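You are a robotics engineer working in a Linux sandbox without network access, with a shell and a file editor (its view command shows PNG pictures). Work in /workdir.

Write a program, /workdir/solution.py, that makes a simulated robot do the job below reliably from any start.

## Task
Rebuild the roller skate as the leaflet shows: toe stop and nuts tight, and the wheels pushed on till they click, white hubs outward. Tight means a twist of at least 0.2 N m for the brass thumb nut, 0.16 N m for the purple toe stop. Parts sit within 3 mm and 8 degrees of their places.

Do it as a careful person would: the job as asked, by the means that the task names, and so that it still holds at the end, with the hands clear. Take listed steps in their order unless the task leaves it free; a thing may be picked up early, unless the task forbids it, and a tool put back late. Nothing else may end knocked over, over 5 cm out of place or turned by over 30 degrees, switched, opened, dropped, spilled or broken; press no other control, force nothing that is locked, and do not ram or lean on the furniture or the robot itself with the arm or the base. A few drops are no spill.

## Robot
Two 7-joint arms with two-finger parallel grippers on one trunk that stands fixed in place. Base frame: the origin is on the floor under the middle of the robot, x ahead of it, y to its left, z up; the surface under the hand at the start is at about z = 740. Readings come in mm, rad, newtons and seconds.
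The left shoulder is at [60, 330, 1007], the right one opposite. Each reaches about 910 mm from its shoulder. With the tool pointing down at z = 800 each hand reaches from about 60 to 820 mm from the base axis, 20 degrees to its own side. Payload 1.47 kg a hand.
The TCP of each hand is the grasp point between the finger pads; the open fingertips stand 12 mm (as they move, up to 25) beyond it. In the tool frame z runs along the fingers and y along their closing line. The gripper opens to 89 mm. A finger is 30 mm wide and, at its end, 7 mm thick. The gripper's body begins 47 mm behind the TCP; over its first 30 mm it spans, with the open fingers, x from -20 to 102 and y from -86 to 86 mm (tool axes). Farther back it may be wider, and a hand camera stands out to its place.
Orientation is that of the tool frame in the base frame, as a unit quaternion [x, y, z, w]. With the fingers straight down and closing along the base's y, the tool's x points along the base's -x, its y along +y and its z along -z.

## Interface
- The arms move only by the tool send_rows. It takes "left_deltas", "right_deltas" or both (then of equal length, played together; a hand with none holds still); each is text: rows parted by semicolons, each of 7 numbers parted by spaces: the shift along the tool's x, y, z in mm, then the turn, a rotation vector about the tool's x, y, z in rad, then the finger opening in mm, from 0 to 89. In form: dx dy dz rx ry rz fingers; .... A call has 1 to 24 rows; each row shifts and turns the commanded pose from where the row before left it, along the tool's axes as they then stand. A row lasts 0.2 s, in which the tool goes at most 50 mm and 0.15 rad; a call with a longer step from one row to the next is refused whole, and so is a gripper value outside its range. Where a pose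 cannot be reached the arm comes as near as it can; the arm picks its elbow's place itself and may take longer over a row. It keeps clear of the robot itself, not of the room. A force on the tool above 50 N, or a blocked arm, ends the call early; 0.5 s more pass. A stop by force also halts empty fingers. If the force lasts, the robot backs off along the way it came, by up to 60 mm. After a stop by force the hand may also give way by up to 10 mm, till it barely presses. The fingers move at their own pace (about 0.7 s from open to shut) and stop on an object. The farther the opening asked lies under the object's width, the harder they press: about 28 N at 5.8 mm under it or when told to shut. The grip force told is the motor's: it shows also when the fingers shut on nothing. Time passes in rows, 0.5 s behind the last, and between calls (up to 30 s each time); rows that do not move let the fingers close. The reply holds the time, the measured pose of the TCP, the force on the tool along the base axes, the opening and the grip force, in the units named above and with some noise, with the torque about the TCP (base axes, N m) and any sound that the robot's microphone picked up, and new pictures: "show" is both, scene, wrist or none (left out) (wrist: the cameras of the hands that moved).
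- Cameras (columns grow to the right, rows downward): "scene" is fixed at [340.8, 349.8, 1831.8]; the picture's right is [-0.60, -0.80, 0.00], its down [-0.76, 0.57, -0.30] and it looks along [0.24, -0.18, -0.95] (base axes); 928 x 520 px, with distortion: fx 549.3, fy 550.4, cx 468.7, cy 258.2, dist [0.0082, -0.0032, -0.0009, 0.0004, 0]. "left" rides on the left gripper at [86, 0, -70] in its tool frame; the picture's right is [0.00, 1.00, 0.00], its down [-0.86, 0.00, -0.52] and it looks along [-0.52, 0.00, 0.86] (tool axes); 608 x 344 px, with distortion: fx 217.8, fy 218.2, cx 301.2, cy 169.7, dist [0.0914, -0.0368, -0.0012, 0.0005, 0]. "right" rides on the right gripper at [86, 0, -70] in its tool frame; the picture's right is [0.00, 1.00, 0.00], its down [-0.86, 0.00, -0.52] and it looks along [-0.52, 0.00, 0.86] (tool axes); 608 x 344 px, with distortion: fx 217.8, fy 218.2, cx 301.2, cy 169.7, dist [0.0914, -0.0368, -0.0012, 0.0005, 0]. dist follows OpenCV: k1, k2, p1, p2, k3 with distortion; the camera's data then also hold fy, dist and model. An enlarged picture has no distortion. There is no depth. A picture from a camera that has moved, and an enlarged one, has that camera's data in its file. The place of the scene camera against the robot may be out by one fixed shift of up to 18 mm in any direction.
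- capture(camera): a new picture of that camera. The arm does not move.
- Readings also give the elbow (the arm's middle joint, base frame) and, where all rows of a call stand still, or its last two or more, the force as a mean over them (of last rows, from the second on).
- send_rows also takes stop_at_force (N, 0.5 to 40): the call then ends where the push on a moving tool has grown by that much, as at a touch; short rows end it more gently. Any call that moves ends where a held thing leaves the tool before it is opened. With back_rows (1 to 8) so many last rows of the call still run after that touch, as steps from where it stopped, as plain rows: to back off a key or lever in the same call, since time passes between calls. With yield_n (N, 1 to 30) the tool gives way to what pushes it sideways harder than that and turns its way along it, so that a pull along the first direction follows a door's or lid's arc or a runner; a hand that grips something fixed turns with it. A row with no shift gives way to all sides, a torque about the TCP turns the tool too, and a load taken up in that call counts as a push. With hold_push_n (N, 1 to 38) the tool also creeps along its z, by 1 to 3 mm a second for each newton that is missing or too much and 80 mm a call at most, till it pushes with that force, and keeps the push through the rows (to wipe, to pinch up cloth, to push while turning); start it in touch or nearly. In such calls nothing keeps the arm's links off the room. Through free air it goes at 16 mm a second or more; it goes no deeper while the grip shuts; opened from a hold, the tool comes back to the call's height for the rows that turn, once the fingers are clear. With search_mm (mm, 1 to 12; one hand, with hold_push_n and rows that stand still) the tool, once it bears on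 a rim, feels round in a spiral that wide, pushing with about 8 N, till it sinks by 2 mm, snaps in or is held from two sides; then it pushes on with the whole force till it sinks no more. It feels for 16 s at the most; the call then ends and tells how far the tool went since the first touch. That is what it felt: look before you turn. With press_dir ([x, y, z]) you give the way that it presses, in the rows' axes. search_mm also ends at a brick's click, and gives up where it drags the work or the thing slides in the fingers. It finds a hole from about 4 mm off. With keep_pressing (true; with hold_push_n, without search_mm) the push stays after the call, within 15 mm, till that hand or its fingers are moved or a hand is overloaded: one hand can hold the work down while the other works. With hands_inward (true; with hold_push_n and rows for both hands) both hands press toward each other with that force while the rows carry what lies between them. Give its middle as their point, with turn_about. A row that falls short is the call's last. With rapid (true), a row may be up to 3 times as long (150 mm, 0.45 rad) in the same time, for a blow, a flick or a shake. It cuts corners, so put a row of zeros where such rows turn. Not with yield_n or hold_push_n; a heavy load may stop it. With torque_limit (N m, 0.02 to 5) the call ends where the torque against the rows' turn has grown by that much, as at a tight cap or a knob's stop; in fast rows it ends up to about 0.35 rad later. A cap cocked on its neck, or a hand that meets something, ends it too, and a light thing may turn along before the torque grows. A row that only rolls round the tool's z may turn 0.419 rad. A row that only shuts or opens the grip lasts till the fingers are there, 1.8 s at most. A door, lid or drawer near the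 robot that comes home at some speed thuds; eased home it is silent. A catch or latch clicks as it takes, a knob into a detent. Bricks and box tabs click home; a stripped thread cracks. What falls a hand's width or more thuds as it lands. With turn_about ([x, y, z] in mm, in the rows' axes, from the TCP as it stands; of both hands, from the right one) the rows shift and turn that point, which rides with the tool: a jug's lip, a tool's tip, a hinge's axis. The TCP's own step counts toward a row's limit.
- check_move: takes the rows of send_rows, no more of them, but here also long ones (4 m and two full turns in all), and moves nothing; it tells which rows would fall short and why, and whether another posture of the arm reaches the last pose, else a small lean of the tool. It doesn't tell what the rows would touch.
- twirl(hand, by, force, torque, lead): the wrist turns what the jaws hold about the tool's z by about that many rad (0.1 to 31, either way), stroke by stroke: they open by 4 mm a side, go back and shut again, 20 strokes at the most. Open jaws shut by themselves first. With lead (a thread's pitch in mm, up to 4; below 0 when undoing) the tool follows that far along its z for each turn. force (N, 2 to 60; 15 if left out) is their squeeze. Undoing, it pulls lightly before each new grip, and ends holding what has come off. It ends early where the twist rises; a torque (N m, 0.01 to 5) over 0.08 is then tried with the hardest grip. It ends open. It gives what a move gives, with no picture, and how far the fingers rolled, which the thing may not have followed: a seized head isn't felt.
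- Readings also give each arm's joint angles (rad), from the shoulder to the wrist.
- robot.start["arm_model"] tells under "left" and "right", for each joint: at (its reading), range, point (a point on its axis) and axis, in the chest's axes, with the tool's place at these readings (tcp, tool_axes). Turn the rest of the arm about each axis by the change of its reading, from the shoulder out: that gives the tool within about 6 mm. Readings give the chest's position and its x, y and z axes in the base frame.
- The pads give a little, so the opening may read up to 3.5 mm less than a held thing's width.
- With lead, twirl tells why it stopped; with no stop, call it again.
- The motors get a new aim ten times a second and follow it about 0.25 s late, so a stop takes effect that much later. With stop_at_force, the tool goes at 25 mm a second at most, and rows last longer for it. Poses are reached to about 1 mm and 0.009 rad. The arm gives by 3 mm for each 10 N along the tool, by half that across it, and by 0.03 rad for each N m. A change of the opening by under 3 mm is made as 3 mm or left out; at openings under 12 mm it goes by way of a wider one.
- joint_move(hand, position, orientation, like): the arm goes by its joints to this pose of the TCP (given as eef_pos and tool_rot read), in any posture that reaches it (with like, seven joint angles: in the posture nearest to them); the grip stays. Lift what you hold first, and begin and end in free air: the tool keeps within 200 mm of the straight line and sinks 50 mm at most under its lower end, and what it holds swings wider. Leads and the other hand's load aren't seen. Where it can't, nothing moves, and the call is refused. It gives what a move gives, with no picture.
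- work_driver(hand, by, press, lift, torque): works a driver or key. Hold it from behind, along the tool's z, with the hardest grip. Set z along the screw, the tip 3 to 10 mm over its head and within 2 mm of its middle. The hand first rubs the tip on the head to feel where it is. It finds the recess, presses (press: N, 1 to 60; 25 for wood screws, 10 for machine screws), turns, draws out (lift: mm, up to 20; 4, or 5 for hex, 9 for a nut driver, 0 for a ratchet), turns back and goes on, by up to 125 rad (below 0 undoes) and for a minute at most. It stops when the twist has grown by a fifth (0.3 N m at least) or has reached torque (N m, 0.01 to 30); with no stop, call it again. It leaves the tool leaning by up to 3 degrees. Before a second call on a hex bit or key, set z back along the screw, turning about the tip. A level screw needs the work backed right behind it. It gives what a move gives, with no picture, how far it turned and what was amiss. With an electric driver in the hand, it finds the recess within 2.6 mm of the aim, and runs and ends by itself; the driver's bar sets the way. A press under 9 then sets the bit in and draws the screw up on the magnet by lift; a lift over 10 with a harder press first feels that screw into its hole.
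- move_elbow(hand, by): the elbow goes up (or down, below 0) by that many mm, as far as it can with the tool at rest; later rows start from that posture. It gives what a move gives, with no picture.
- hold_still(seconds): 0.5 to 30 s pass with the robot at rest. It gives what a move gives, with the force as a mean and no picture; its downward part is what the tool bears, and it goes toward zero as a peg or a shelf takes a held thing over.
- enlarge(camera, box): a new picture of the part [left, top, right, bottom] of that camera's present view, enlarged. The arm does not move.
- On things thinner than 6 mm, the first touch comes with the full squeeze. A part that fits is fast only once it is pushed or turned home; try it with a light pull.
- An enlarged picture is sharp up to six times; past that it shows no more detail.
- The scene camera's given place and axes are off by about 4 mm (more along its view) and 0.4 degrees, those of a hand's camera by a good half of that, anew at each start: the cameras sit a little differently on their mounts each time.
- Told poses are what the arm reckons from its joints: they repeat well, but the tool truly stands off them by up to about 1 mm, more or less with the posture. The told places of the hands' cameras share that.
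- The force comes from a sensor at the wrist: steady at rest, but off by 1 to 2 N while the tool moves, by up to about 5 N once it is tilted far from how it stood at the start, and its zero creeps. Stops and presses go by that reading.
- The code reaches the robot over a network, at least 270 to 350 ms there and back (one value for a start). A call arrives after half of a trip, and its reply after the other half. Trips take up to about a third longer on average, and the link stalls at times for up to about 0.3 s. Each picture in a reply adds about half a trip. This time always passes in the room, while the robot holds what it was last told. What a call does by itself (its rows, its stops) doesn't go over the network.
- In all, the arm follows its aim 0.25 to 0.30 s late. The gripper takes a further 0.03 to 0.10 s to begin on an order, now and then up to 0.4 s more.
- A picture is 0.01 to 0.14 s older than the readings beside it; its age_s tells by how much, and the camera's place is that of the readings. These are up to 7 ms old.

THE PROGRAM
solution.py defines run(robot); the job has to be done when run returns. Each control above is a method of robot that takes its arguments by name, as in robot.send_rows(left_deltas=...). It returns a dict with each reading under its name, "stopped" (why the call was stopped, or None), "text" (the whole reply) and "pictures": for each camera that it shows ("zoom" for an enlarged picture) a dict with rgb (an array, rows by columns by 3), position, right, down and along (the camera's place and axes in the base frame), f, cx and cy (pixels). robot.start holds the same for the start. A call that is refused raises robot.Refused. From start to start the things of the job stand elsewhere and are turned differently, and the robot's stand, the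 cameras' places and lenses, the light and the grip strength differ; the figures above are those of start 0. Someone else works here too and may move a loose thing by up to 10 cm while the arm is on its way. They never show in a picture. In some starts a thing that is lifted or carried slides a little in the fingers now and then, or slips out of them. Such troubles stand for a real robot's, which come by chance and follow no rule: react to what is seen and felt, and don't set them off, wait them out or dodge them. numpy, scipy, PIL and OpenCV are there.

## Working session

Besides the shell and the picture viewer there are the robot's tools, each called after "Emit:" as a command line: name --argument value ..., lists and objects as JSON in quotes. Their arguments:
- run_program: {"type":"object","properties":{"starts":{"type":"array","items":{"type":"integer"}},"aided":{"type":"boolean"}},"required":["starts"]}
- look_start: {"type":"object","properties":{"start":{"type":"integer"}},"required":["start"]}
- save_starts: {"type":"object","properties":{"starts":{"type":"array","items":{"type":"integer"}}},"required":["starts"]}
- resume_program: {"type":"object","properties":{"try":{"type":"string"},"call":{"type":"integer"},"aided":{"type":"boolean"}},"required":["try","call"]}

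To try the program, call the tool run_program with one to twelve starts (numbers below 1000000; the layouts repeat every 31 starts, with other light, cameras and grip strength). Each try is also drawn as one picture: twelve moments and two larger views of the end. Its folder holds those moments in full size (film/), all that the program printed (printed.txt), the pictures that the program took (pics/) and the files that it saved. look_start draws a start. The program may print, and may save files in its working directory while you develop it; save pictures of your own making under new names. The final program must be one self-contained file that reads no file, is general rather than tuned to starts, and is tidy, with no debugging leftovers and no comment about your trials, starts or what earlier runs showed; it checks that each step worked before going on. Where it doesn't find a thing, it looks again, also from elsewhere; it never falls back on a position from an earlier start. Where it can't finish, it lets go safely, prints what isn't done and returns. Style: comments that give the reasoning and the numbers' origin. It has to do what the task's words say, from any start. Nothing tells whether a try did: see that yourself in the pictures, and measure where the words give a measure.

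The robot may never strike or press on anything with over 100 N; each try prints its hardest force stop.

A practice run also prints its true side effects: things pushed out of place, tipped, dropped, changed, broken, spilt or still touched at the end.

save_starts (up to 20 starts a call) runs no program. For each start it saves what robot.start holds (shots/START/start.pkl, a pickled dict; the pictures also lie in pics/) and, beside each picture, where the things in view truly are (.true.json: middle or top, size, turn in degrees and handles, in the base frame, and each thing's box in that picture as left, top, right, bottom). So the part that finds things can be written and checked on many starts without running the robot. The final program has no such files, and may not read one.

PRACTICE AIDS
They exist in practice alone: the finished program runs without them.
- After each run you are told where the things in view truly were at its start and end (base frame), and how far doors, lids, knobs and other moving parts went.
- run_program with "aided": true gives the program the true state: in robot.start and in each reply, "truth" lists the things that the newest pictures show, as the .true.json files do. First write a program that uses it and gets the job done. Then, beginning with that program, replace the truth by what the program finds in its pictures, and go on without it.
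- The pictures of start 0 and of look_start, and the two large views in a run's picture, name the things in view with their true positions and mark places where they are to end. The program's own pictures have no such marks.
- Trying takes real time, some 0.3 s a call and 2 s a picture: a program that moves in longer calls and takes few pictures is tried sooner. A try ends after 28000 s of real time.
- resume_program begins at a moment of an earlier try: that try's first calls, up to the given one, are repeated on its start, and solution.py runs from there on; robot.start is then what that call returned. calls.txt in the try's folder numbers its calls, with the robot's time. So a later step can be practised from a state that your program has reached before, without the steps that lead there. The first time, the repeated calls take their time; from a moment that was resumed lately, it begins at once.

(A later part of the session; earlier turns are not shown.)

```bash
cd /workdir/dev; sed -n 300,600p job.py
```

```text
        print('  pick', kind.name, round(score, 2), T is not None and (T[:3, 3], T[:3, 3] - plan.pick[:3, 3], deg(T @ inverse(plan.pick)))); save_fit('pick ' + kind.name, view, [(kind.shape, T)] if score else [], f'{score:.2f}')  #D
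        if score < 0.35:
            raise Trouble(f'the {kind.name} is not where it was')
        # One picture tells the distance less well than the known height does.
        T = shifted(T, (T[:3, 3] - view.eye) * (plan.pick[2, 3] - T[2, 3]) / (T[2, 3] - view.eye[2]))
        grip = T @ plan.grip
        if kind is WASHER and apply(grip, tips)[:, 2].min() > outline[:, 2].min():
            grip = shifted(grip, -1.5 * Z)  # off its peg it is so low that the tips must brush the top
        self.failed.append(plan)  # should it come to another attempt, that prefers another grip
        if arm.move(*way_in(grip, 0), stop_at_force=5) and np.linalg.norm(arm.T[:3, 3] - grip[:3, 3]) > 2.5:
            raise Trouble(f'the fingers met something over the {kind.name}')
        arm.fingers(0)
        if abs(arm.gap + 1 - kind.width) > 3:
            gap = arm.gap
            self.release(kind, SPREAD)
            raise Trouble(f'the fingers closed to {gap} mm on the {kind.name}')
        self.holding = part, inverse(arm.T) @ T

    def release(self, kind, room=LET_GO):
        arm, self.holding = self.busy, None
        arm.fingers(kind.width + room)
        if kind is TRUCK:
            arm.move(shifted(arm.aim, drawn_back(kind, arm.aim)), step=11)

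    def check_hold(self):
        arm, (part, _) = self.busy, self.holding
        part.near = arm.T[:3, 3]
        if arm.gap < part.kind.width - 5:
            self.holding = None
            raise Trouble(f'the {part.kind.name} slipped out of the fingers')

    def carry(self, goal):
        """Straight up off the peg, over the kingpins, and down to the goal."""
        arm, (part, held) = self.busy, self.holding
        load = np.r_[apply(held, part.kind.skin), skin(finger_solids(part.kind.width), 30)]

        def raised(T):
            return shifted(T, max(self.over_pins() + 18 - apply(T, load)[:, 2].min(), 0) * Z)
        start, end = raised(arm.aim), raised(goal)
        # Half way it takes the turn of the joints' half way, so that the last joint never runs into its stop.
        half = arm.chain.forward((arm.joints + arm.chain.solve(end[None])[0]) / 2)[0][0]
        middle = raised(pose((start[:3, 3] + end[:3, 3]) / 2, half[:3, :3]))
        stopped = arm.move(shifted(arm.aim, 5 * Z), shifted(arm.aim, 18 * Z), start, middle, end, goal)
        self.check_hold()
        if stopped == OUT_OF_REACH:  # the arm has wound itself up on the way, and a joint move unwinds it
            self.rise(arm)
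            arm.swing(shifted(end, max(self.high() - end[2, 3], 0) * Z))
            stopped = arm.move(goal)
            self.check_hold()
        if stopped:
            raise Trouble(f'the way with the {part.kind.name} ended early: {stopped}')

    def lay_down(self, rest):
        arm, (part, held) = self.busy, self.holding
        self.carry(shifted(rest, 25 * Z) @ inverse(held))
        arm.move(rest @ inverse(held), stop_at_force=4)
        self.release(part.kind)
        part.near = rest[:3, 3]

    def turn_over(self, part):
        """For a part that lies so that no grip suits its slot: lays it down again in a handier way."""
        grips = MORE_GRIPS[part.kind]
        plan = min((Plan(pick[0] + rest[0], arm, grip, pick[1], rest[1], 0.0) for arm in self.arms for (_, grip), pick, rest
                    in zip(grips, self.picks(arm, part, grips), self.rests(arm, part, grips))), key=lambda plan: plan.cost)
        if plan.cost == np.inf:
            raise Defeat(f'a {part.kind.name} lies where the fingers cannot get at it')
        print(f'== turn over {part.kind.name}: {plan.arm.name} cost {plan.cost:.2f} z {(plan.pick @ plan.grip)[:3, 2]} -> {(plan.place @ plan.grip)[:3, 2]} at {plan.place[:3, 3]}')  #D
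        self.take(part, plan)
        self.lay_down(plan.place)

    def empty_hand(self):
        """After a mishap: what the hand still holds goes back onto a board."""
        if self.holding:
            part, held = self.holding
            cost, rest = self.rests(self.busy, part, [(0, inverse(held))])[0]
            if cost == np.inf:
                raise Defeat(f'there is no place to put the {part.kind.name} down')
            self.lay_down(rest)

    # ------------------------------------------------------------ fitting

    def sight_pose(self, slot, turn):
        """The tool's pose with the part just off the pin, and shifted aside till the camera sees the pin's end."""
        seat, grip = self.seat(slot), inverse(self.holding[1])
        near = shifted(seat @ turn, (slot.entry + 12) * seat[:3, 2])
        rim = apply(seat, slot.pin_end + circle(np.zeros(3), np.eye(3), 7, 3)[0])
        forward = unit(np.cross((near @ grip)[:3, 1], seat[:3, 2]))
        for aside in range(0, 37, 3):
            for angle in (0, 0.5, -0.5, 1, -1, 1.57, -1.57, math.pi):
                T = shifted(near, aside * spin(angle * seat[:3, 2]) @ forward)
                view = self.busy.view_from(T @ grip)
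                if not any(s.hides(view.eye, rim).any() for s in slot.kind.shape.placed(T) + view.screens):
                    return T @ grip
        return near @ grip

    def sight(self, slot):
        """Measures the held part and its pin in one picture, so that the errors of arm and camera cancel."""
        arm, (part, held), kind, seat = self.busy, self.holding, slot.kind, self.seat(slot)
        shape, host = (TRUCK.shape, slot.host.part.T) if slot.host else (SKATE, self.skate)
        points = [apply(arm.T @ held, kind.skin) + 7 * d for d in (X, -X, Y, -Y)] + [around(apply(seat, slot.pin_end), 16)]
        view = arm.look(np.concatenate(points + [around(host[:3, 3], 18)] * (kind is WHEEL)))

        # Mostly the part sits as it was gripped. If it has slid, then between the pads and round their middle.
        guess, (_, closing, along) = arm.T @ held, arm.T[:3, :3].T
        guesses = [guess] + [T for _, T in search(kind.shape, guess, view, 8, across=view.axes[2])]
        score, T = best_fit(kind.shape, guesses, [view], (1.5, 1.5, 0.15, 0.004, 0.004, 0.004), axes=view.axes.T)
        pads = arm.T[:3, 3] + (fingertip(arm.gap) - 8) * along
        guesses = [shifted(turned(guess, tilt * closing, pads), -sag * Z)
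                   for tilt in np.arange(-0.4, 0.41, 0.1) for sag in (0, 6)]
        roll = 0.15 if kind is TRUCK else 0.03
        if kind is TRUCK:  # its tube can roll as well
            guesses = [turned(G, a * G[:3, 1], apply(G, (AXLE_X, 0, AXLE_Z))) for G in guesses for a in (-0.25, 0, 0.25)]
        slid = recognise(kind.shape, guesses, [view], 10, (4, 0.5, 4, roll, 0.15, roll), across=view.axes[2],
                         axes=arm.T[:3, :3], pull=14)
        print('  held', round(score, 2), (inverse(guess) @ T)[:3, 3], deg(inverse(guess) @ T), 'slid', round(slid[0], 2), (inverse(guess) @ slid[1])[:3, 3], deg(inverse(guess) @ slid[1]))  #D
        if slid[0] > score + 0.08:
            score, T = slid
        if score < 0.25:
            save_fit('unseen ' + slot.name, view, [(kind.shape, T)])  #D
            raise Trouble(f'the {kind.name} is not to be made out in the hand')
        self.holding = part, inverse(arm.T) @ T

        screens = kind.shape.placed(T) + [s for p in self.parts if p.slot not in (None, slot.host) for s in p.solids()]
        guesses = [host] + [G for _, G in search(shape, host, view, 4, screens)]
        host_score, host = best_fit(shape, guesses, [view], (2, 2, 1.5, 0.002, 0.002, 0.01), screens)
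        seat = host @ slot.T
        pin_score, pin = best_fit(slot.pin, [seat], [view], (0.7, 0.7, 0.1, FIXED, FIXED, FIXED), screens,
                                  pull=6, axes=seat[:3, :3])
        print('  host', round(host_score, 2), seat[:3, 3] - self.seat(slot)[:3, 3], 'pin', round(pin_score, 2), pin[:3, 3] - seat[:3, 3]); save_fit('sight ' + slot.name, view, [(kind.shape, T), (shape, host, screens), (slot.pin, pin, screens)], f'{score:.2f} {host_score:.2f} {pin_score:.2f}')  #D
        return pin if pin_score > 0.3 else seat

    def slide_on(self, slot, turn):
        """Slides the held part along its pin till it bears on its seat or thread; returns the seat as sighted."""
        arm = self.busy
        self.carry(self.sight_pose(slot, turn))
        for _ in range(3):
            seat = self.sight(slot) @ turn
            held, out = self.holding[1], seat[:3, 2]
            stopped = arm.move(*[shifted(seat, (slot.entry + h) * out) @ inverse(held) for h in (9, 3)], step=8)
            self.check_hold()
            if stopped:
                break
            # Heights are measured to about 1.5 mm. A thread begins at the pin's end; a wheel clicks in the last 2 mm.
            enough = slot.entry + 1.5 if slot.kind in THREADS else 4 if slot.kind is WHEEL else 2.5
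            short = np.inf
            if slot.kind not in THREADS:
                short = (inverse(seat) @ arm.press(-out, int(slot.entry / 3) + 6) @ held)[2, 3]
                print('  pressed', round(short, 2), (inverse(seat) @ arm.T @ held)[:3, 3])  #D
                self.check_hold()
            if short > enough:  # it is caught on a rim, or has to be centred on its thread: feel round
                short = (inverse(seat) @ arm.press(-out, 2, search_mm=3) @ held)[2, 3]
                print('  felt', round(short, 2), (inverse(seat) @ arm.T @ held)[:3, 3])  #D
                self.check_hold()
            if short <= enough:
                return seat
            arm.move(shifted(arm.aim, (slot.entry + 12 - short) * out), self.sight_pose(slot, turn), step=8)
            self.check_hold()
        raise Trouble(f'the {slot.kind.name} does not go onto its pin')

    def twist(self, axis, readings):
        """The torque that the hand bears about an upright line. One reading has 0.02 N m of noise."""
        arm, found = self.busy, []
        for _ in range(readings):
            arm.send([np.zeros(6)])
            found.append(arm.torque[2] + np.cross(arm.T[:3, 3] - axis, arm.force)[2] / 1000)
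        print('    twist', np.array(found).round(3).tolist())  #D
        return np.mean(found)

    def screw(self, slot, plan, seat):
        """Clockwise strokes about the pin: quick ones till the part is snug, then small steps to the twist."""
        arm, kind, axis, grip = plan.arm, slot.kind, seat[:3, 3], inverse(self.holding[1])
        tight, pitch, height, stiffness = THREADS[kind]

        def turn(first, last, step, press, **options):
            angles = np.linspace(first, last, math.ceil(abs(last - first) / step) + 1)[1:]
            # The hand follows the thread down, but keeps the fingertips off what lies under the part.
            heights = np.maximum(height - pitch * np.maximum(angles - first, 0) / (2 * math.pi), 1.2) - press
            return arm.move(*[shifted(turned(seat, -a * Z, axis), h * Z) @ grip for a, h in zip(angles, heights)],
                            turn=step + 0.01, **options)

        snug, unloaded = False, 0.0
        for k in range(math.ceil((height / pitch + 3) * 2 * math.pi / plan.arc) + 4):
            if snug:
                # The robot's own torque stop springs back, so the last bit is read at rest, step by step.
                angle, felt, aim = 0.0, 0.0, tight + 0.09
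                while felt < aim and angle < plan.arc - 0.02:
                    step = min(max((aim - felt) / stiffness, 0.02), 0.2, plan.arc - angle)
                    turn(angle, angle + step, 0.1, 0.5)
                    angle, felt = angle + step, self.twist(axis, 2) - unloaded
                    print('   step', round(angle, 3), round(felt, 3), arm.force)  #D
                felt = self.twist(axis, 3)
                arm.fingers(kind.width + LET_GO)
                felt -= self.twist(axis, 3)  # the sensor's zero depends on the pose, so it is read in the same one
                print('  tightened', round(felt, 3), round(angle, 2))  #D
                if felt > tight + 0.04:
                    return True
                snug = felt > 0.08
            else:
                snug = bool(turn(0, plan.arc, 0.13 if height > pitch else 0.08, 1.0, torque_limit=0.14))
                from_middle = (inverse(seat) @ arm.T @ inverse(grip))[:3, :3] @ spin(plan.arc / 2 * Z)
                angle = plan.arc / 2 - rotvec_of(from_middle)[2]
                print('  stroke', k, round(height, 2), snug, round(math.degrees(angle)), (inverse(seat) @ arm.T @ inverse(grip))[:3, 3], 'F', arm.force, arm.gap)  #D
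                arm.fingers(kind.width + LET_GO)
            height, grip = height - pitch * angle / (2 * math.pi), plan.grip
            turn(angle + 0.01, 0, 0.28, 0, rapid=True)
            if snug:
                unloaded = self.twist(axis, 3)
            arm.fingers(0)
            self.check_hold()
        return False

    def push_home(self, out):
        """Pushes against `out` harder step by step till it clicks, giving way to what pushes back sideways."""
        arm = self.busy
        start, free, clicks = arm.T[:3, 3], arm.force, arm.clicks
        for _ in range(24):
            push = arm.force @ out
            sideways = arm.force - push * out
            print('  push', round((start - arm.T[:3, 3]) @ out, 2), round(push, 1), sideways)  #D
            if (arm.clicks > clicks and not PROBE) or push > 43 or (start - arm.T[:3, 3]) @ out > 6:
                break
            # The arm gives 0.3 to 1 mm a newton, so a step stays under the robot's own stop at 50 N.
            step = min(4 if np.linalg.norm(sideways) < 4 else 2, 0.3 * (48 - push))
            arm.move(shifted(arm.aim, 0.45 * sideways - step * out))
        arm.move(arm.T)
        arm.ease(free)
        return arm.clicks > clicks

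    def push_with_fingertips(self, seat):
        """For a wheel that is stiffer than the pads can hold (about 35 N): the shut fingers' corner on its hub."""
        arm, out, R = self.busy, seat[:3, 2], self.busy.aim[:3, :3]
        arm.move(shifted(arm.aim, 20 * out))
        arm.fingers(0)
        on_hub = pose(apply(seat, (0, 0, WHEEL.height / 2)) - R @ (15, 0, fingertip(0)), R)
        arm.move(shifted(on_hub, 12 * out), step=11)
        arm.press(-out, 10)
        clicked = self.push_home(out)
        arm.move(shifted(arm.aim, 15 * out))
        arm.fingers(WHEEL.width + LET_GO)
        return clicked

    def let_go(self, slot, seat):
        self.release(slot.kind)
        self.busy.move(shifted(self.busy.aim, (35 if slot.kind is WHEEL else 30) * seat[:3, 2]), step=11)

    def check_seated(self, slot, part, seat):
        """Sees in a picture that the part sits in its place."""
        kind = slot.kind
        view = self.busy.look(np.concatenate([apply(seat, kind.skin) + 5 * d for d in (X, -X, Y, -Y)]))
        screens = self.assembly()
        guesses = [seat] + [T for _, T in search(kind.shape, seat, view, 5, screens)]
        score, T = best_fit(kind.shape, guesses, [view], (2, 2, 2, 0.03, 0.03, 0.03), screens)
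        print('  seated', round(score, 2), (inverse(seat) @ T)[:3, 3], deg(inverse(seat) @ T)); save_fit('seated ' + slot.name, view, [(kind.shape, T, screens)], f'{score:.2f}')  #D
        if score < 0.28 and not slot.fast:
            raise Trouble(f'the {kind.name} is not on its pin')
        part.T, part.slot, slot.part = T if kind is TRUCK else seat, slot, part

    def attempt(self, slot):
        for part in self.parts:
            if part.T is None:
                self.hunt(part, [apply(self.seat(slot), (0, 0, -slot.kind.height / 2))] * (slot.host is None))
        part, plan = self.choose(slot, GRIPS[slot.kind])
        if plan.cost > 20:
            part, plan = self.choose(slot, MORE_GRIPS[slot.kind])
        if plan.cost == np.inf:
            self.turn_over(part)
            return
        print(f'== {slot.name}: {plan.arm.name} cost {plan.cost:.2f} from {part.T[:3, 3]} z {(plan.pick @ plan.grip)[:3, 2]} -> {(self.seat(slot) @ plan.place @ plan.grip)[:3, 2]} arc {math.degrees(plan.arc):.0f}')  #D
        self.take(part, plan)
        seat = self.slide_on(slot, plan.place)
        if slot.kind in THREADS:
            slot.fast = self.screw(slot, plan, seat)
        elif slot.kind is WHEEL:
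            slot.fast = self.push_home(seat[:3, 2])
        self.let_go(slot, seat)
        if slot.kind is WHEEL and not slot.fast:
            slot.fast = self.push_with_fingertips(seat)
        self.check_seated(slot, part, seat)

    def fill(self, slot):
        self.failed = []
        for _ in range(8):
            try:
                self.empty_hand()
                self.attempt(slot)
            except Trouble as trouble:
                print(f'{slot.name}: {trouble}; trying again')
            if slot.part:
                return
        raise Defeat(f'the {slot.name} could not be fitted')
```

```bash
cd /workdir/dev; for f in mk.sh dbg.py quiet.py stub.py harness.py main.py e11.py e12.py e13.py off.py brief.sh t29.py t6.py; do echo "=== $f"; cat $f; done; ls /workdir; ls /workdir/runs
```

```text
=== mk.sh
#!/bin/bash
# mk.sh main [resume-file]
cd /workdir/dev
{ cat geo.py models.py arm.py plan.py job.py $EXTRA dbg.py quiet.py stub.py harness.py $1.py; echo "RESUME = '$2'"; echo "COUNT = ${3:-99}"; } > ../solution.py
python3 -m py_compile ../solution.py
=== dbg.py


import pickle, os, time as _time
np.set_printoptions(precision=2, suppress=True, linewidth=200)
TRACE = [True]
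_n = [0]
_seen = set()
def trace(arm, reply):
    if not TRACE[0] or not hasattr(arm, 'aim'): return
    import inspect
    names = [f.function for f in inspect.stack(0)[2:6]]
    names = [n for n in names if n not in ('send', 'run', '<module>')][:3]
    extra = [l for l in reply['text'].split('\n') if not l.startswith(('left_', 'right_', 'time', 'chest', 'left joints allow', 'right joints allow'))]
    print(f"{reply['time']:.1f} {arm.name[0]} {'<'.join(names)} p{arm.T[:3,3].round(1)} F{arm.force} M{arm.torque} g{arm.gap} q{' '.join('%.1f' % v for v in arm.joints)}", *extra)
def save_fit(name, view, items, note=''):
    im = view.rgb.copy()
    for it in items:
        _, uv, n = view.outline(it[0], it[1], it[2] if len(it) > 2 else (), spacing=6)
        for u in uv[view.inside(uv)]:
            cv2.circle(im, tuple(int(round(a * 16)) for a in u), 14, (0, 255, 0), -1, cv2.LINE_AA, 4)
    cv2.putText(im, note, (4, im.shape[0] - 6), 0, 0.45, (255, 255, 0), 1, cv2.LINE_AA)
    _n[0] += 1
    pickle.dump((view.rgb, view.eye, view.axes, view.f, view.centre, view.dist, [(s.T, s.half, s.is_round) for s in view.screens], [it[1] for it in items]), open(f'v{_n[0]:03d}_{name}.pkl'.replace(' ', '_'), 'wb'))
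    cv2.imwrite(f'f{_n[0]:03d}_{name}.jpg'.replace(' ', '_'), im[..., ::-1], [cv2.IMWRITE_JPEG_QUALITY, 88])
def deg(R): return np.degrees(rotvec_of(R[:3, :3]))
=== quiet.py

import builtins as _b
_log = [None]
def print(*a, **k):
    if _log[0] is None: _log[0] = open('log.txt', 'w', buffering=1)
    _b.print(*a, file=_log[0])
    s = str(a[0]) if a else ''
    if 'trying again' in s or s.startswith(('DEFEAT', 'ALL DONE', 'Not done', 'Done', '== turn', '== hand', 'NOTE')): _b.print(*a)
=== stub.py

def stub_survey(job, start):
    import json, glob
    L = {}
    for f in glob.glob(f'/workdir/shots/{start}/pics/*.true.json'):
        for t in json.load(open(f))['things']: L[(t['name'], tuple(t['centre']))] = t
    job.skate = pose((718.8, 109.7, 902)) if start != 19 else pose((580, -425, 900.3), spin(rad(-43) * Z))
    nuts = [np.array(k[1]) for k in L if k[0] == 'brass thumb nut']; blues = [np.array(k[1]) for k in L if k[0] == 'blue cushion']
    for b in blues:
        n = min(nuts, key=lambda n: np.linalg.norm(n - b)); side = 1 if (inverse(job.skate) @ np.r_[b, 1])[1] > 0 else -1
        T = pose((b[0], b[1], 750), spin((bearing(n - b) - side * math.pi / 2) * Z))
        parts, shape = board_layout(side)
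        job.boards.append(T); job.fixtures += shape.placed(T); job.parts += [Part(k, T @ P) for k, P in parts]
    job.parts.append(Part(TOE_STOP, pose((528, -20, 755)) if start != 19 else pose((380, -400, 755))))
=== harness.py

HOLD = False
PROBE = False
class Counting:
    def __init__(self, robot, start, n): self._r, self.start, self.n = robot, start, n
    def __getattr__(self, name):
        f = getattr(self._r, name)
        if name == 'Refused': return f
        def call(**kw):
            self.n += 1
            return f(**kw)
        return call
KINDS = {k.name: k for k in (WASHER, ORANGE, BLUE, NUT, TOE_STOP, WHEEL, TRUCK)}
def checkpoint(job):
    st = dict(n=job.robot.n, start=job.robot.start, skate=job.skate, fixtures=[(s.T, s.half, s.is_round) for s in job.fixtures], boards=job.boards,
              parts=[(p.kind.name, p.T, job.slots.index(p.slot) if p.slot else None, p.home, p.near) for p in job.parts],
              arms=[(a.aim, a.mount, a.opening) for a in job.arms], busy=job.arms.index(job.busy) if job.busy else None)
    pickle.dump(st, open(f'ck{job.robot.n}.pkl', 'wb')); print('CHECKPOINT', job.robot.n)
def restore(robot, file, live=True):
    st = pickle.load(open(file, 'rb'))
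    job = Job(Counting(robot, st['start'], st['n']))
    job.skate = st['skate']
    if 'boards' not in st:
        stub_survey(job, 0); job.skate = st['skate']
        st['parts'] = [p + (q.home, q.near) for p, q in zip(st['parts'], job.parts)]; job.parts = []
    else:
        job.boards = st['boards']
        for T, side in zip(job.boards, (1, -1)): job.fixtures += board_layout(side)[1].placed(T)
    for name, T, k, home, near in st['parts']:
        p = Part(KINDS[name], home); job.parts.append(p); p.T, p.near = T, near
        if k is not None: p.slot = job.slots[k]; p.slot.part = p
    for a, s in zip(job.arms, st['arms']):
        a.aim, a.mount, a.opening = s
        if live: a.send([np.zeros(6)])
    job.busy = None if st['busy'] is None else job.arms[st['busy']]
    return job
def find_checkpoint(robot):
    import glob
    if robot.start['time'] < 1: return ''
    best = []
    for f in glob.glob('/workdir/runs/*/ck*.pkl'):
        n = int(f.split('ck')[-1][:-4])
        try: lines = open(os.path.dirname(f) + '/calls.txt').read().splitlines()
        except OSError: continue
        t = [float(l.split()[1]) for l in lines if l.split()[0] == str(n)]
        if t and abs(t[0] - robot.start['time']) < 1:
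            st = pickle.load(open(f, 'rb'))
            best.append((sum(np.linalg.norm(a[0][:3, 3] - robot.start[s + '_eef_pos']) for a, s in zip(st['arms'], ('left', 'right'))) + abs(t[0] - robot.start['time']), f))
    print('resuming', min(best))
    return min(best)[1]
=== main.py

def run(robot):
    RESUME = find_checkpoint(robot)
    if RESUME:
        job = restore(robot, RESUME)
    else:
        job = Job(Counting(robot, robot.start, 0))
        job.survey()
    try:
        for slot in job.slots:
            if not slot.part:
                checkpoint(job)
                job.fill(slot)
        checkpoint(job)
        print('ALL DONE', [s.name for s in job.slots if (s.kind in THREADS or s.kind is WHEEL) and not s.fast])
    except Defeat as why:
        print('DEFEAT', why)
    job.use(None)
=== e11.py

def run(robot):
    job = restore(robot, find_checkpoint(robot))
    todo = [s for s in job.slots if not s.part][:COUNT]
    try:
        for slot in todo:
            checkpoint(job)
            job.fill(slot)
        checkpoint(job)
    except Defeat as why:
        print('DEFEAT', why)
    job.use(None)
=== e12.py

def true_nut(job, axis):
    r = job.robot.capture(camera=job.busy.name)
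    t = [t for t in (r['truth']['things'] if isinstance(r['truth'], dict) else r['truth']) if 'nut' in t['name']]
    t = min(t, key=lambda t: np.linalg.norm(np.array(t['centre']) - axis))
    return t['yaw'], t['centre']
def screw(self, slot, plan, seat):
    arm, kind, axis, grip = plan.arm, slot.kind, seat[:3, 3], inverse(self.holding[1])
    tight, pitch, height, stiffness = THREADS[kind]
    def turn(first, last, step, press, **options):
        angles = np.linspace(first, last, math.ceil(abs(last - first) / step) + 1)[1:]
        heights = np.maximum(height - pitch * np.maximum(angles - first, 0) / (2 * math.pi), 1.2) - press
        return arm.move(*[shifted(turned(seat, -a * Z, axis), h * Z) @ grip for a, h in zip(angles, heights)], turn=step + 0.01, **options)
    snug = False
    while not snug:
        snug = bool(turn(0, plan.arc, 0.13 if height > pitch else 0.08, 1.0, torque_limit=0.14))
        from_middle = (inverse(seat) @ arm.T @ inverse(grip))[:3, :3] @ spin(plan.arc / 2 * Z)
        angle = plan.arc / 2 - rotvec_of(from_middle)[2]
        arm.fingers(kind.width + LET_GO)
        if height < 2.5: print('stroke', round(height, 2), round(math.degrees(angle)), true_nut(self, axis))
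        height, grip = height - pitch * angle / (2 * math.pi), plan.grip
        turn(angle + 0.01, 0, 0.28, 0, rapid=True)
        if not snug: arm.fingers(0)
    for rnd in range(3):
        zero = self.twist(axis, 2); free = arm.force
        arm.fingers(0); print('ROUND', rnd, true_nut(self, axis), arm.gap)
        for k in range(14):
            load = arm.force - free
            arm.move(shifted(turned(arm.aim, -0.06 * Z, axis + (arm.aim[:3,3]*0)), 0.2 * load * (rnd > 0)), rest=False)
            felt = self.twist(axis, 2) - zero
            print('  S', k, round(felt, 3), true_nut(self, axis), arm.force - free, arm.gap, (inverse(seat) @ arm.T @ inverse(grip))[:3, 3])
        arm.fingers(kind.width + LET_GO); print('zero', self.twist(axis, 2) - zero, true_nut(self, axis))
        turn(0.85, 0, 0.28, 0, rapid=True)
    return True
def run(robot):
    Job.screw = screw
    job = restore(robot, find_checkpoint(robot))
    job.fill([s for s in job.slots if not s.part][0])
    job.use(None)
=== e13.py

def run(robot):
    job = restore(robot, find_checkpoint(robot))
    L, Rt = job.arms
    job.use(L)
    S = job.skate
    for az, p in ((-math.pi / 2 + 0.5, (-90, 210, 20)), (-0.1, (-300, 20, 0))):
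        R = tilted(az, rad(75))
        T = pose(apply(S, p), R)
        L.swing(shifted(T, (job.high() - T[2, 3]) * Z)); L.move(shifted(T, -20 * Z))
        v = L.look(around(apply(S, (0, 0, -60)), 150)); save_fit('side', v, [(SKATE, S)])
        job.rise(L)
    job.park(L)
    # truck-like handover: axle along x, hands facing along y
    P = np.array([560, 40, 1060.])
    RL = np.c_[Z, np.cross(-Y, Z), -Y]; RR = np.c_[-Z, np.cross(Y, -Z), Y]
    for name, RL, RR, off in (('facing', tilted(-1.0, rad(80)), None, 55), ('near', tilted(-1.0, rad(80)), None, 40), ('cross', tilted(-1.0, rad(80)), 1, 0)):
        TL = pose(P, RL)
        flip = spin(math.pi * Y) if RR is None else spin(math.pi * Y) @ spin(math.pi / 2 * Z)
        TR = TL @ pose((-off, 0, 18 if RR is None else 30), flip)
        print('NOTE', name, L.chain.solve(TL[None])[1], Rt.chain.solve(TR[None])[1])
        L.swing(TL); L.fingers(14 if RR is None else 38)
        Rt.opening = 34 if RR is None else 58
        Rt.swing(TR @ pose((0, 0, -110)))
        st = Rt.move(TR, step=8, stop_at_force=6)
        print('NOTE', st, (inverse(TR) @ Rt.T)[:3, 3], Rt.force)
        Rt.fingers(14 if RR is None else 38)
        print('NOTE', Rt.gap, Rt.force, L.force)
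        save_fit('hand', Rt.look(), [])
        Rt.fingers(60); Rt.move(TR @ pose((0, 0, -110)))
=== off.py
import sys,glob,json,re,time
from PIL import Image
src=''.join(open(f'/workdir/dev/{n}.py').read() for n in 'geo models arm plan job dbg stub harness'.split()); exec(src)
m=open('/workdir/dev/meas.py').read(); exec(m[m.index('def pic'):m.index('def tool_axes')]); exec(m[m.index('def pfit'):])
class R: Refused=Exception
def loadv(f):
    rgb,eye,axes,fo,c,dist,scr,poses=pickle.load(open(f,'rb'))[:8]
    v=View(dict(rgb=rgb,f=fo[0],fy=fo[1],cx=c[0],cy=c[1],dist=dist),pose(eye,axes.T),[Solid(*s) for s in scr])
    if scr:
        gap=np.linalg.norm(scr[0][0][:3,3]-scr[4][0][:3,3])-7.5; v.gap=gap
        v.T=scr[0][0]@inverse(finger_solids(gap,0.8)[0].T)
    return v,poses
def kind_of(f):
    return [k for k in KINDS.values() if k.name.replace(' ','_') in f][0]
=== brief.sh
#!/bin/bash
# brief.sh run : log without the per-call trace
grep -v -E '^[0-9]+\.[0-9] [lr] |^  push |^  hub' /workdir/runs/$1/log.txt | sed 's/array//g; s/  */ /g' | cut -c1-190
=== t29.py
exec(open('/workdir/dev/off.py').read())
V=[loadv(glob.glob('/workdir/runs/'+f)[0])[0] for f in ['024_start2/v005*','024_start2/v008*','024_start2/v011*']]
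at=V[0].on_level(np.array([466,175])/1.45,760); print(at)
G=[]
for roll in range(135,226,15):
  for yaw in range(-30,31,6):
    Rm=spin(rad(yaw)*Z)@spin(rad(roll)*Y); G.append(pose(at-Rm@(AXLE_X,0,AXLE_Z),Rm))
s,T=recognise(TRUCK.shape,G,V,8,(3,3,3,.2,.2,.2)); print(s,T[:3,3],T[2,:3],apply(T,TRUCK.skin)[:,2].min())
def build(p,T):
    return Shape(TRUCK.shape.solids[:3]+[box((p['x0'],p['x1']),(-p['y'],p['y']),(p['z0'],p['z1'])),box((13,p['lx']),(-p['ly'],p['ly']),(p['lz0'],p['lz1'])),post(p['pr'],p['pz'],0,p['px'])],TRUCK.shape.circles),T
par=dict(x0=28,x1=41,y=11,z0=-2,z1=14,lx=30,ly=8,lz0=-3,lz1=4,pr=4,pz=-22,px=36)
ims=[]
def crop(v,sh,T,r=48):
    u=v.project(apply(T,(18,0,0))); k=450/(2*r/v.pixel_size(T[:3,3])); im=draw(v,[(sh,T)],k); c=(u*k).astype(int)
    return np.pad(im,((300,300),(300,300),(0,0)))[c[1]+75:c[1]+525,c[0]+75:c[0]+525]
for v in V: ims.append(crop(v,build(par,T)[0],T))
for f in ['024_start2/v004*','025_start5/v*sight_rear_truck*','025_start5/v*seated_front_truck*','025_start7/v*sight_front_truck*','025_start7/v*sight_rear_left*']:
    v,P=loadv(glob.glob('/workdir/runs/'+f)[0]); T=P[1] if 'left' in f else P[0]; ims.append(crop(v,build(par,T)[0],T,36))
tile(ims,4)
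=== t6.py
import sys,pickle,time
exec(''.join(open(f'/workdir/dev/{n}.py').read() for n in 'geo models arm plan job dbg stub'.split()))
class R: pass
for st in map(int,sys.argv[1:]):
    r=R(); r.start=pickle.load(open(f'/workdir/shots/{st}/start.pkl','rb')); job=Job(r); stub_survey(job,st)
    for slot in job.slots:
        t0=time.time()
        part,plan=job.choose(slot,GRIPS[slot.kind])
        A=plan.pick@plan.grip; B=job.seat(slot)@plan.place@plan.grip
        f=lambda T:f"z{T[:3,2]} xaz {math.degrees(bearing(T[:3,0])):.0f}"
        print(st,f'{slot.name:26s} {plan.arm.name[0]} {plan.cost:5.2f} from {part.T[:2,3].round()} {f(A)} -> {f(B)} arc {math.degrees(plan.arc):.0f} {time.time()-t0:.1f}s')
        part.T,part.slot,slot.part=job.seat(slot),slot,part
__pycache__
dev
pics
runs
shots
solution.py
start0
002_start1
003_start0
004_start0
005_start0
006_start0
007_start0
008_start0
009_start0
010_start0
011_start0
012_start0
013_start0
014_start0
015_start0
016_start0
017_start0
018_start0
019_start0
020_start0
021_start1
021_start2
022_start1
022_start2
022_start3
022_start4
023_start4
024_start2
025_start19
025_start5
025_start6
025_start7
025_start8
025_start9
026_start5
027_start9
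```

```bash
cd /workdir/runs; grep -E 'ROUND|  S |zero|stroke' 026_start5/log.txt 2>/dev/null | cut -c1-170 | head -70; ls 026_start5 | head -30; for r in 025_start5 025_start7 025_start19; do echo == $r; f=$r/log.txt; [ -f $f ] || f=$r/printed.txt; grep -E '^==|  step|tightened' $f | grep -A22 -E 'toe stop' | grep -E 'toe stop|step|tightened' | cut -c1-120; done
```

```text
stroke 2.25 71 (-179.0, [676.0, 110.0, 956.0])
stroke 1.95 71 (109.0, [676.0, 110.0, 956.0])
stroke 1.66 71 (37.0, [676.0, 110.0, 956.0])
stroke 1.36 71 (-35.0, [676.0, 110.0, 956.0])
stroke 1.07 71 (-108.0, [676.0, 110.0, 955.0])
stroke 0.77 71 (-179.0, [676.0, 110.0, 955.0])
stroke 0.47 71 (109.0, [676.0, 110.0, 955.0])
stroke 0.18 68 (40.0, [676.0, 110.0, 954.0])
ROUND 0 (40.0, [676.0, 110.0, 954.0]) 26.4
  S 0 0.186 (38.0, [676.0, 110.0, 954.0]) [-2.4  0.6  0.3] 26.4 [-0.13  0.76  1.74]
  S 1 0.215 (36.0, [676.0, 110.0, 954.0]) [-2.8 -0.1  0. ] 26.4 [-0.64  0.83  1.84]
  S 2 0.169 (35.0, [676.0, 110.0, 954.0]) [-4.8 -1.6  0.9] 26.9 [-0.78  0.83  1.74]
  S 3 0.123 (34.0, [676.0, 110.0, 954.0]) [-6.9 -3.5  1.7] 26.9 [-1.07  0.93  1.94]
  S 4 0.123 (32.0, [676.0, 110.0, 954.0]) [-7.2 -3.6  2.1] 26.9 [-1.15  0.98  2.04]
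  S 5 0.149 (30.0, [676.0, 110.0, 954.0]) [-6.5 -3.   1.6] 26.9 [-1.1   1.14  2.24]
  S 6 -0.028 (30.0, [676.0, 110.0, 954.0]) [-0.2 -0.2  0.5] 0.0 [-1.04 -2.55  7.45]
  S 7 -0.042 (30.0, [676.0, 110.0, 954.0]) [ 0.1 -0.1  0.3] 0.0 [-1.14 -2.65  7.45]
  S 8 -0.033 (30.0, [676.0, 110.0, 954.0]) [-0.1 -0.3 -0.1] 0.0 [-1.25 -2.56  7.66]
  S 9 -0.047 (30.0, [676.0, 110.0, 954.0]) [-0.1 -0.1  0. ] 0.0 [-1.63 -2.62  7.55]
  S 10 -0.063 (30.0, [676.0, 110.0, 954.0]) [-0.2  0.  -0.1] 0.0 [-1.45 -2.58  7.55]
  S 11 -0.027 (30.0, [676.0, 110.0, 954.0]) [ 0.1 -0.2  0.5] 0.0 [-1.43 -2.63  7.55]
  S 12 -0.018 (30.0, [676.0, 110.0, 954.0]) [-0.1 -0.4  0.1] 0.0 [-1.35 -2.11  7.55]
  S 13 -0.058 (30.0, [676.0, 110.0, 954.0]) [0.  0.1 0.2] 0.0 [-2.39 -2.11  7.47]
zero -0.05759129044010882 (30.0, [676.0, 110.0, 954.0])
ROUND 1 (30.0, [676.0, 110.0, 954.0]) 26.0
  S 0 0.09 (30.0, [676.0, 110.0, 954.0]) [1.2 0.3 0. ] 25.7 [0.39 0.6  1.55]
  S 1 0.236 (30.0, [676.0, 110.0, 954.0]) [ 0.9 -0.8  0.2] 25.7 [0.31 0.55 1.65]
  S 2 0.316 (29.0, [676.0, 110.0, 954.0]) [ 0.7 -0.5  0.2] 26.0 [0.4  0.49 1.65]
  S 3 0.261 (29.0, [676.0, 110.0, 954.0]) [0.  2.8 0.4] 26.4 [0.81 0.33 1.74]
  S 4 0.256 (28.0, [676.0, 110.0, 954.0]) [2.  2.9 0.4] 26.9 [1.5  0.15 1.75]
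  S 5 0.235 (28.0, [676.0, 110.0, 954.0]) [1.6 3.  0.3] 26.9 [2.02 0.06 1.75]
  S 6 0.231 (28.0, [676.0, 110.0, 954.0]) [1.8 2.2 0.3] 26.9 [ 2.91 -0.62  1.85]
  S 7 -0.008 (28.0, [676.0, 110.0, 954.0]) [1.9 2.6 0.3] 26.9 [ 3.55 -1.23  1.85]
  S 8 -0.003 (28.0, [676.0, 110.0, 954.0]) [3.3 3.4 0.2] 26.4 [ 3.88 -1.78  2.04]
  S 9 0.008 (28.0, [676.0, 110.0, 954.0]) [2.1 1.6 0. ] 26.0 [ 4.37 -2.79  1.85]
  S 10 0.008 (28.0, [676.0, 110.0, 954.0]) [ 2.5 -1.5  1.2] 26.0 [ 4.3  -2.94  1.74]
  S 11 0.1 (28.0, [676.0, 110.0, 954.0]) [ 2.2 -1.4  0.4] 25.7 [ 4.03 -2.86  1.74]
  S 12 0.158 (28.0, [676.0, 110.0, 954.0]) [ 2.9 -1.7  0.4] 25.7 [ 3.88 -2.83  1.75]
  S 13 0.107 (28.0, [676.0, 110.0, 954.0]) [-2.3  0.4  0.1] 26.0 [ 4.   -3.15  1.74]
zero -0.0370937731083921 (28.0, [676.0, 110.0, 954.0])
ROUND 2 (28.0, [676.0, 110.0, 954.0]) 26.4
  S 0 -0.026 (28.0, [676.0, 110.0, 954.0]) [2.1 1.6 0.3] 26.0 [0.78 0.69 1.05]
  S 1 0.178 (28.0, [676.0, 110.0, 954.0]) [-2.2  0.3  0.1] 25.7 [0.42 0.72 1.05]
  S 2 0.283 (28.0, [676.0, 110.0, 954.0]) [ 0.3 -1.7  0. ] 26.0 [0.13 0.73 1.15]
  S 3 0.271 (28.0, [676.0, 110.0, 954.0]) [ 1.2 -0.7  0.2] 26.4 [0.8  0.61 1.14]
  S 4 0.288 (27.0, [676.0, 110.0, 954.0]) [1.4 3.2 0.2] 26.9 [1.23 0.15 1.15]
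  S 5 0.263 (27.0, [676.0, 110.0, 954.0]) [1.9 3.3 0.2] 26.9 [ 1.72 -0.16  1.15]
  S 6 0.256 (27.0, [676.0, 110.0, 954.0]) [2.4 3.1 0. ] 26.9 [ 2.92 -0.33  0.94]
  S 7 0.138 (27.0, [676.0, 110.0, 954.0]) [1.7 2.3 0. ] 26.9 [ 3.28 -0.84  1.25]
  S 8 0.054 (27.0, [676.0, 110.0, 954.0]) [3.4 3.4 0. ] 26.4 [ 4.03 -1.93  1.35]
  S 9 0.01 (27.0, [676.0, 110.0, 954.0]) [2.8 3.  0. ] 26.0 [ 4.22 -2.42  1.34]
  S 10 0.096 (27.0, [676.0, 110.0, 954.0]) [2.8 2.9 0. ] 26.0 [ 4.83 -3.21  1.45]
  S 11 0.014 (27.0, [676.0, 110.0, 954.0]) [2.8 0.5 0.1] 25.7 [ 4.92 -3.52  1.44]
  S 12 0.141 (27.0, [676.0, 110.0, 954.0]) [ 1.7 -2.4  0.6] 25.7 [ 4.71 -3.54  1.44]
  S 13 0.122 (27.0, [676.0, 110.0, 954.0]) [ 1.  -1.2  0.3] 25.7 [ 4.69 -3.87  1.44]
zero -0.037284795061674536 (27.0, [676.0, 110.0, 954.0])
calls.txt
f001_pick_brass_thumb_nut.jpg
f002_stray_brass_thumb_nut.jpg
f003_stray2_brass_thumb_nut.jpg
f004_stray2_brass_thumb_nut.jpg
f005_stray_brass_thumb_nut.jpg
f006_stray2_brass_thumb_nut.jpg
f007_stray2_brass_thumb_nut.jpg
f008_pick_brass_thumb_nut.jpg
f009_sight_front_brass_thumb_nut.jpg
f010_seated_front_brass_thumb_nut.jpg
film
film.png
log.txt
pics
printed.txt
solution.py
v001_pick_brass_thumb_nut.pkl
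v002_stray_brass_thumb_nut.pkl
v003_stray2_brass_thumb_nut.pkl
v004_stray2_brass_thumb_nut.pkl
v005_stray_brass_thumb_nut.pkl
v006_stray2_brass_thumb_nut.pkl
v007_stray2_brass_thumb_nut.pkl
v008_pick_brass_thumb_nut.pkl
v009_sight_front_brass_thumb_nut.pkl
v010_seated_front_brass_thumb_nut.pkl
== 025_start5
== toe stop: left cost 7.58 from [553.51 149.19 756.32] z [ 0.73 -0.27 -0.63] -> [ 0.59 -0.49 -0.64] arc 80
   step 0.125 0.265 [-2.4 -1.1  1.8]
  tightened 0.259 0.12
   step 0.2 0.091 [ 0.7 -0.6  2.9]
   step 0.4 0.24 [ 0.7 -0.3  2.8]
   step 0.524 0.25 [ 3.2 -1.   2.4]
   step 0.625 0.097 [ 6.7 -1.5  1.5]
   step 0.825 0.305 [12.8 -3.5  1.1]
  tightened 0.227 0.82
   step 0.2 -0.013 [2.4 1.6 0.1]
   step 0.4 0.364 [ 0.2 -0.7  0.3]
  tightened 0.352 0.4
== 025_start7
== toe stop: left cost 4.53 from [506.57  89.89 755.85] z [ 0.23  0.25 -0.94] -> [ 0.32  0.12 -0.94] arc 180
== toe stop: left cost 5.19 from [551.81 172.94 757.04] z [ 0.33  0.12 -0.94] -> [ 0.32  0.12 -0.94] arc 180
   step 0.125 0.229 [ 1.7 -3.5  1.2]
   step 0.145 0.265 [ 1.4 -3.3  1.5]
  tightened 0.278 0.14
   step 0.2 0.113 [ 3.9 -2.4  0.1]
   step 0.4 0.171 [ 3.7 -2.2  0.3]
   step 0.6 0.293 [ 4.  -2.7  0.2]
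  tightened 0.22 0.6
   step 0.2 0.117 [-3.2 -1.8  1. ]
   step 0.4 0.162 [-6.8 -1.6  1.6]
   step 0.6 -0.007 [-1.   0.2  0. ]
   step 0.8 0.009 [-3.2 -0.3  4.4]
== 025_start19
== toe stop: right cost 4.75 from [ 418.18 -334.73  754.96] z [ 0.09 -0.49 -0.87] -> [-0.41  0.29 -0.87] arc 160
   step 0.125 0.269 [1.1 1.3 2.5]
  tightened 0.262 0.12
   step 0.2 0.14 [ 2.8 -2.2  0. ]
   step 0.4 0.272 [ 7.4 -3.5 -0.6]
   step 0.445 0.312 [ 8.4 -3.6 -0.7]
  tightened 0.192 0.44
   step 0.2 0.006 [ 4.6 -2.7 -0.5]
   step 0.4 0.286 [ 5.1 -2.8 -0.5]
   step 0.42 0.28 [ 7.7 -3.3 -0.6]
   step 0.444 0.301 [ 7.5 -3.2 -0.6]
  tightened 0.195 0.44
```

```bash
cd /workdir/runs; for d in 02[1-5]_start*; do f=$d/log.txt; [ -f $f ] || f=$d/printed.txt; grep -n -B4 -E 'trying again' $f | cut -c1-260 | sed "s/^/$d /" | grep -v '^.* --$' | tail -12; done | cut -c1-250 | grep -E 'slipped|left the|lost|carry' | head -30
```

```text
022_start2 217-434.5 r move<carry<slide_on p[ 687.3 -291.6  911.8] F[ 0.7  0.1 -0.1] M[-0.01  0.12 -0.05] g0.0 q0.4 0.6 -0.2 1.4 -0.4 1.2 1.8 stopped in row 5 (right hand): the held thing left the tool; the commanded pose is now the measured one
022_start2 218:front truck: the truck slipped out of the fingers; trying again
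022_start4 206-398.5 l move<carry<slide_on p[588.4 379.2 975.8] F[ 0.1 -0.3  1. ] M[0.02 0.02 0.  ] g0.0 q-0.1 0.3 -0.0 1.5 0.0 1.4 1.7 stopped in row 7 (left hand): the held thing left the tool; the commanded pose is now the measured one
022_start4 207:front truck: the truck slipped out of the fingers; trying again
022_start4 220-434.2 l move<carry<slide_on p[ 588.6  319.8 1015.1] F[ 0.  -0.7 -0.4] M[0.09 0.01 0.02] g0.0 q0.2 0.2 -0.1 1.7 -0.4 1.3 1.8 heard: thud stopped in row 11 (left hand): the held thing left the tool; the commanded pose is now the measured
022_start4 221:front truck: the truck slipped out of the fingers; trying again
024_start2 36-439.0 r move<carry<slide_on p[ 687.  -291.3  921.7] F[ 0.7  0.4 -0.1] M[-0.06  0.1  -0.05] g0.0 q0.4 0.6 -0.2 1.4 -0.4 1.2 1.8 stopped in row 6 (right hand): the held thing left the tool; the commanded pose is now the measured one
024_start2 37:front truck: the truck slipped out of the fingers; trying again
025_start8 132-246.3 l move<carry<slide_on p[626.3 256.2 989.3] F[ 0.  -0.1 -0.6] M[-0.02 -0.01 -0.02] g0.0 q-0.1 0.2 0.1 1.9 0.6 0.9 -1.4 heard: thud stopped in row 8 (left hand): the held thing left the tool; the commanded pose is now the measured 
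025_start8 133:lower rear steel washer: the steel washer slipped out of the fingers; trying again
```

```bash
cd /workdir/runs; for d in 02[1-5]_start*; do f=$d/log.txt; [ -f $f ] || f=$d/printed.txt; echo "$d: $(grep -E 'trying again|DEFEAT|ALL DONE' $f | cut -c1-110 | tr '\n' '|')"; done; cat ../dev/t21.py; grep -n "def pic" -A8 ../dev/meas.py; grep -n "def draw" -A12 ../dev/meas.py; grep -n "def tile" -A8 ../dev/meas.py; nproc
```

```text
021_start1: toe stop: the toe stop is not where it was; trying again|toe stop: the toe stop is not where it was; trying again|toe stop: the toe stop is not where it was; trying again|DEFEAT the toe stop could not be fitted|
021_start2: toe stop: the toe stop is not where it was; trying again|DEFEAT a toe stop is not to be found|
022_start1: front orange cushion: the orange cushion is not where it was; trying again|DEFEAT a orange cushion is not to be found|
022_start2: front truck: the truck slipped out of the fingers; trying again|front truck: the truck does not go onto its pin; trying again|DEFEAT a truck lies where the fingers cannot get at it|
022_start3: ALL DONE|
022_start4: front truck: the truck slipped out of the fingers; trying again|front truck: the truck slipped out of the fingers; trying again|front left wheel: the wheel is not where it was; trying again|ALL DONE|
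023_start4: 
024_start2: front truck: the truck slipped out of the fingers; trying again|DEFEAT a truck lies where the fingers cannot get at it|
025_start19: ALL DONE []|
025_start5: front brass thumb nut: the fingers closed to 0.0 mm on the brass thumb nut; trying again|ALL DONE []|
025_start6: front orange cushion: the orange cushion does not go onto its pin; trying again|DEFEAT there is no place to put the orange cushion down|
025_start7: toe stop: the toe stop is not where it was; trying again|ALL DONE []|
025_start8: lower rear steel washer: the steel washer slipped out of the fingers; trying again|DEFEAT a steel washer is not to be found|
025_start9: toe stop: the fingers closed to 0.0 mm on the toe stop; trying again|DEFEAT a toe stop lies where the fingers cannot get at it|
exec(open('/workdir/dev/t14.py').read().split("def views")[0])
def zooms(run):
    ns=[int(l.split()[0]) for l in open(f'/workdir/runs/{run}/calls.txt') if l.split()[-1]=='enlarge']
    return sorted(glob.glob(f'/workdir/runs/{run}/pics/*_zoom.png'))
def tints(rgb):
    light=np.log(np.asarray(rgb,np.float32)+12)
    return light[...,[0,2]]-light[...,[1]]
ims=[]
for run,k in (('022_start1',4),('022_start1',5),('022_start2',4),('022_start3',5),('022_start4',4),('022_start4',5)):
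    ck=sorted(glob.glob(f'/workdir/runs/{run}/ck2?.pkl'))[0]; job=restore(R(),ck,live=False)
    v=View(pic(zooms(run)[k]))
    uv=np.stack(np.meshgrid(np.arange(10,608,20),np.arange(10,344,20)),-1).reshape(-1,2)
    pts=v.on_level(uv,745); tops=np.array([job.top_under(p) for p in pts])
    t=tints(cv2.GaussianBlur(v.rgb,(0,0),1)); s=t[uv[:,1],uv[:,0]]
    bg=[np.median(s[tops==z],0) for z in np.unique(tops)]
    d=np.min([np.linalg.norm(t-b,axis=2) for b in bg],0); print(run,bg)
    m=cv2.morphologyEx((d>0.22).astype(np.uint8),cv2.MORPH_OPEN,np.ones((4,4)))
    ims+= [v.rgb, np.dstack([np.clip(d*400,0,255).astype(np.uint8)]*3), v.rgb*m[...,None]+(1-m[...,None])*np.uint8([0,60,0])]
tile([cv2.resize(i,(560,317)) for i in ims],3)
5:def pic(f):
6-    c=json.load(open(f.replace('.png','.json'))); c['rgb']=np.array(Image.open(f).convert('RGB')); return c
7-def draw(view, items, up=1):
8-    im=cv2.resize(view.rgb,None,fx=up,fy=up,interpolation=cv2.INTER_CUBIC).copy()
9-    for it in items:
10-        _,uv,n=view.outline(it[0],it[1],it[2] if len(it)>2 else (),spacing=5/up)
11-        for u in uv[view.inside(uv)]:
12-            cv2.circle(im,tuple(int(round(a*16)) for a in ((u+.5)*up-.5)),12,(0,255,0),-1,cv2.LINE_AA,4)
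13-    return im
7:def draw(view, items, up=1):
8-    im=cv2.resize(view.rgb,None,fx=up,fy=up,interpolation=cv2.INTER_CUBIC).copy()
9-    for it in items:
10-        _,uv,n=view.outline(it[0],it[1],it[2] if len(it)>2 else (),spacing=5/up)
11-        for u in uv[view.inside(uv)]:
12-            cv2.circle(im,tuple(int(round(a*16)) for a in ((u+.5)*up-.5)),12,(0,255,0),-1,cv2.LINE_AA,4)
13-    return im
14-def tile(ims,cols,out='/tmp/a.png'):
15-    h=max(i.shape[0] for i in ims); w=max(i.shape[1] for i in ims)
16-    W=np.zeros((h*((len(ims)+cols-1)//cols),w*cols,3),np.uint8)
17-    for j,i in enumerate(ims): W[j//cols*h:j//cols*h+i.shape[0],j%cols*w:j%cols*w+i.shape[1]]=i
18-    Image.fromarray(W).save(out)
19-def tool_axes(p):
14:def tile(ims,cols,out='/tmp/a.png'):
15-    h=max(i.shape[0] for i in ims); w=max(i.shape[1] for i in ims)
16-    W=np.zeros((h*((len(ims)+cols-1)//cols),w*cols,3),np.uint8)
17-    for j,i in enumerate(ims): W[j//cols*h:j//cols*h+i.shape[0],j%cols*w:j%cols*w+i.shape[1]]=i
18-    Image.fromarray(W).save(out)
19-def tool_axes(p):
20-    r,d,a=(np.array(p[k]) for k in('right','down','along'))
21-    return np.c_[-.857*d-.515*a, r, -.515*d+.857*a]
22-
2
```

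```bash
cd /workdir; python3 dev/t21.py; ls runs/025_start8 | head -50; ls shots
```

```text
022_start1 [array([-0.27, -0.19], dtype=float32), array([ 0.24, -0.54], dtype=float32)]
022_start1 [array([-0.33, -0.13], dtype=float32), array([ 0.17, -0.48], dtype=float32)]
022_start2 [array([-0.23, -0.17], dtype=float32), array([ 0.27, -0.52], dtype=float32)]
022_start3 [array([-0.25, -0.2 ], dtype=float32), array([ 0.27, -0.53], dtype=float32)]
022_start4 [array([-0.3 , -0.18], dtype=float32), array([ 0.22, -0.56], dtype=float32)]
022_start4 [array([-0.31, -0.16], dtype=float32), array([ 0.22, -0.52], dtype=float32)]
calls.txt
ck102.pkl
ck26.pkl
f001_pads.jpg
f002_pads.jpg
f003_skate.jpg
f004_skate.jpg
f005_board.jpg
f006_board.jpg
f007_stray_toe_stop.jpg
f008_stray2_toe_stop.jpg
f009_stray2_toe_stop.jpg
f010_pick_toe_stop.jpg
f011_sight_toe_stop.jpg
f012_seated_toe_stop.jpg
f013_pick_steel_washer.jpg
f014_stray_steel_washer.jpg
f015_stray2_steel_washer.jpg
f016_stray2_steel_washer.jpg
f017_stray_steel_washer.jpg
f018_stray2_steel_washer.jpg
f019_stray2_steel_washer.jpg
f020_stray_steel_washer.jpg
f021_stray2_steel_washer.jpg
f022_stray2_steel_washer.jpg
f023_stray_steel_washer.jpg
f024_stray2_steel_washer.jpg
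f025_stray2_steel_washer.jpg
f026_stray_steel_washer.jpg
f027_stray2_steel_washer.jpg
f028_stray2_steel_washer.jpg
f029_stray_steel_washer.jpg
f030_stray2_steel_washer.jpg
f031_stray2_steel_washer.jpg
f032_stray_steel_washer.jpg
f033_stray2_steel_washer.jpg
f034_stray2_steel_washer.jpg
f035_stray_steel_washer.jpg
f036_stray2_steel_washer.jpg
f037_stray2_steel_washer.jpg
f038_stray_steel_washer.jpg
f039_stray2_steel_washer.jpg
f040_stray2_steel_washer.jpg
f041_stray_steel_washer.jpg
f042_stray2_steel_washer.jpg
f043_stray2_steel_washer.jpg
f044_stray_steel_washer.jpg
f045_stray2_steel_washer.jpg
f046_stray2_steel_washer.jpg
f047_stray_steel_washer.jpg
0
1
10
11
12
13
14
15
16
17
18
19
2
3
4
5
6
7
8
9
```

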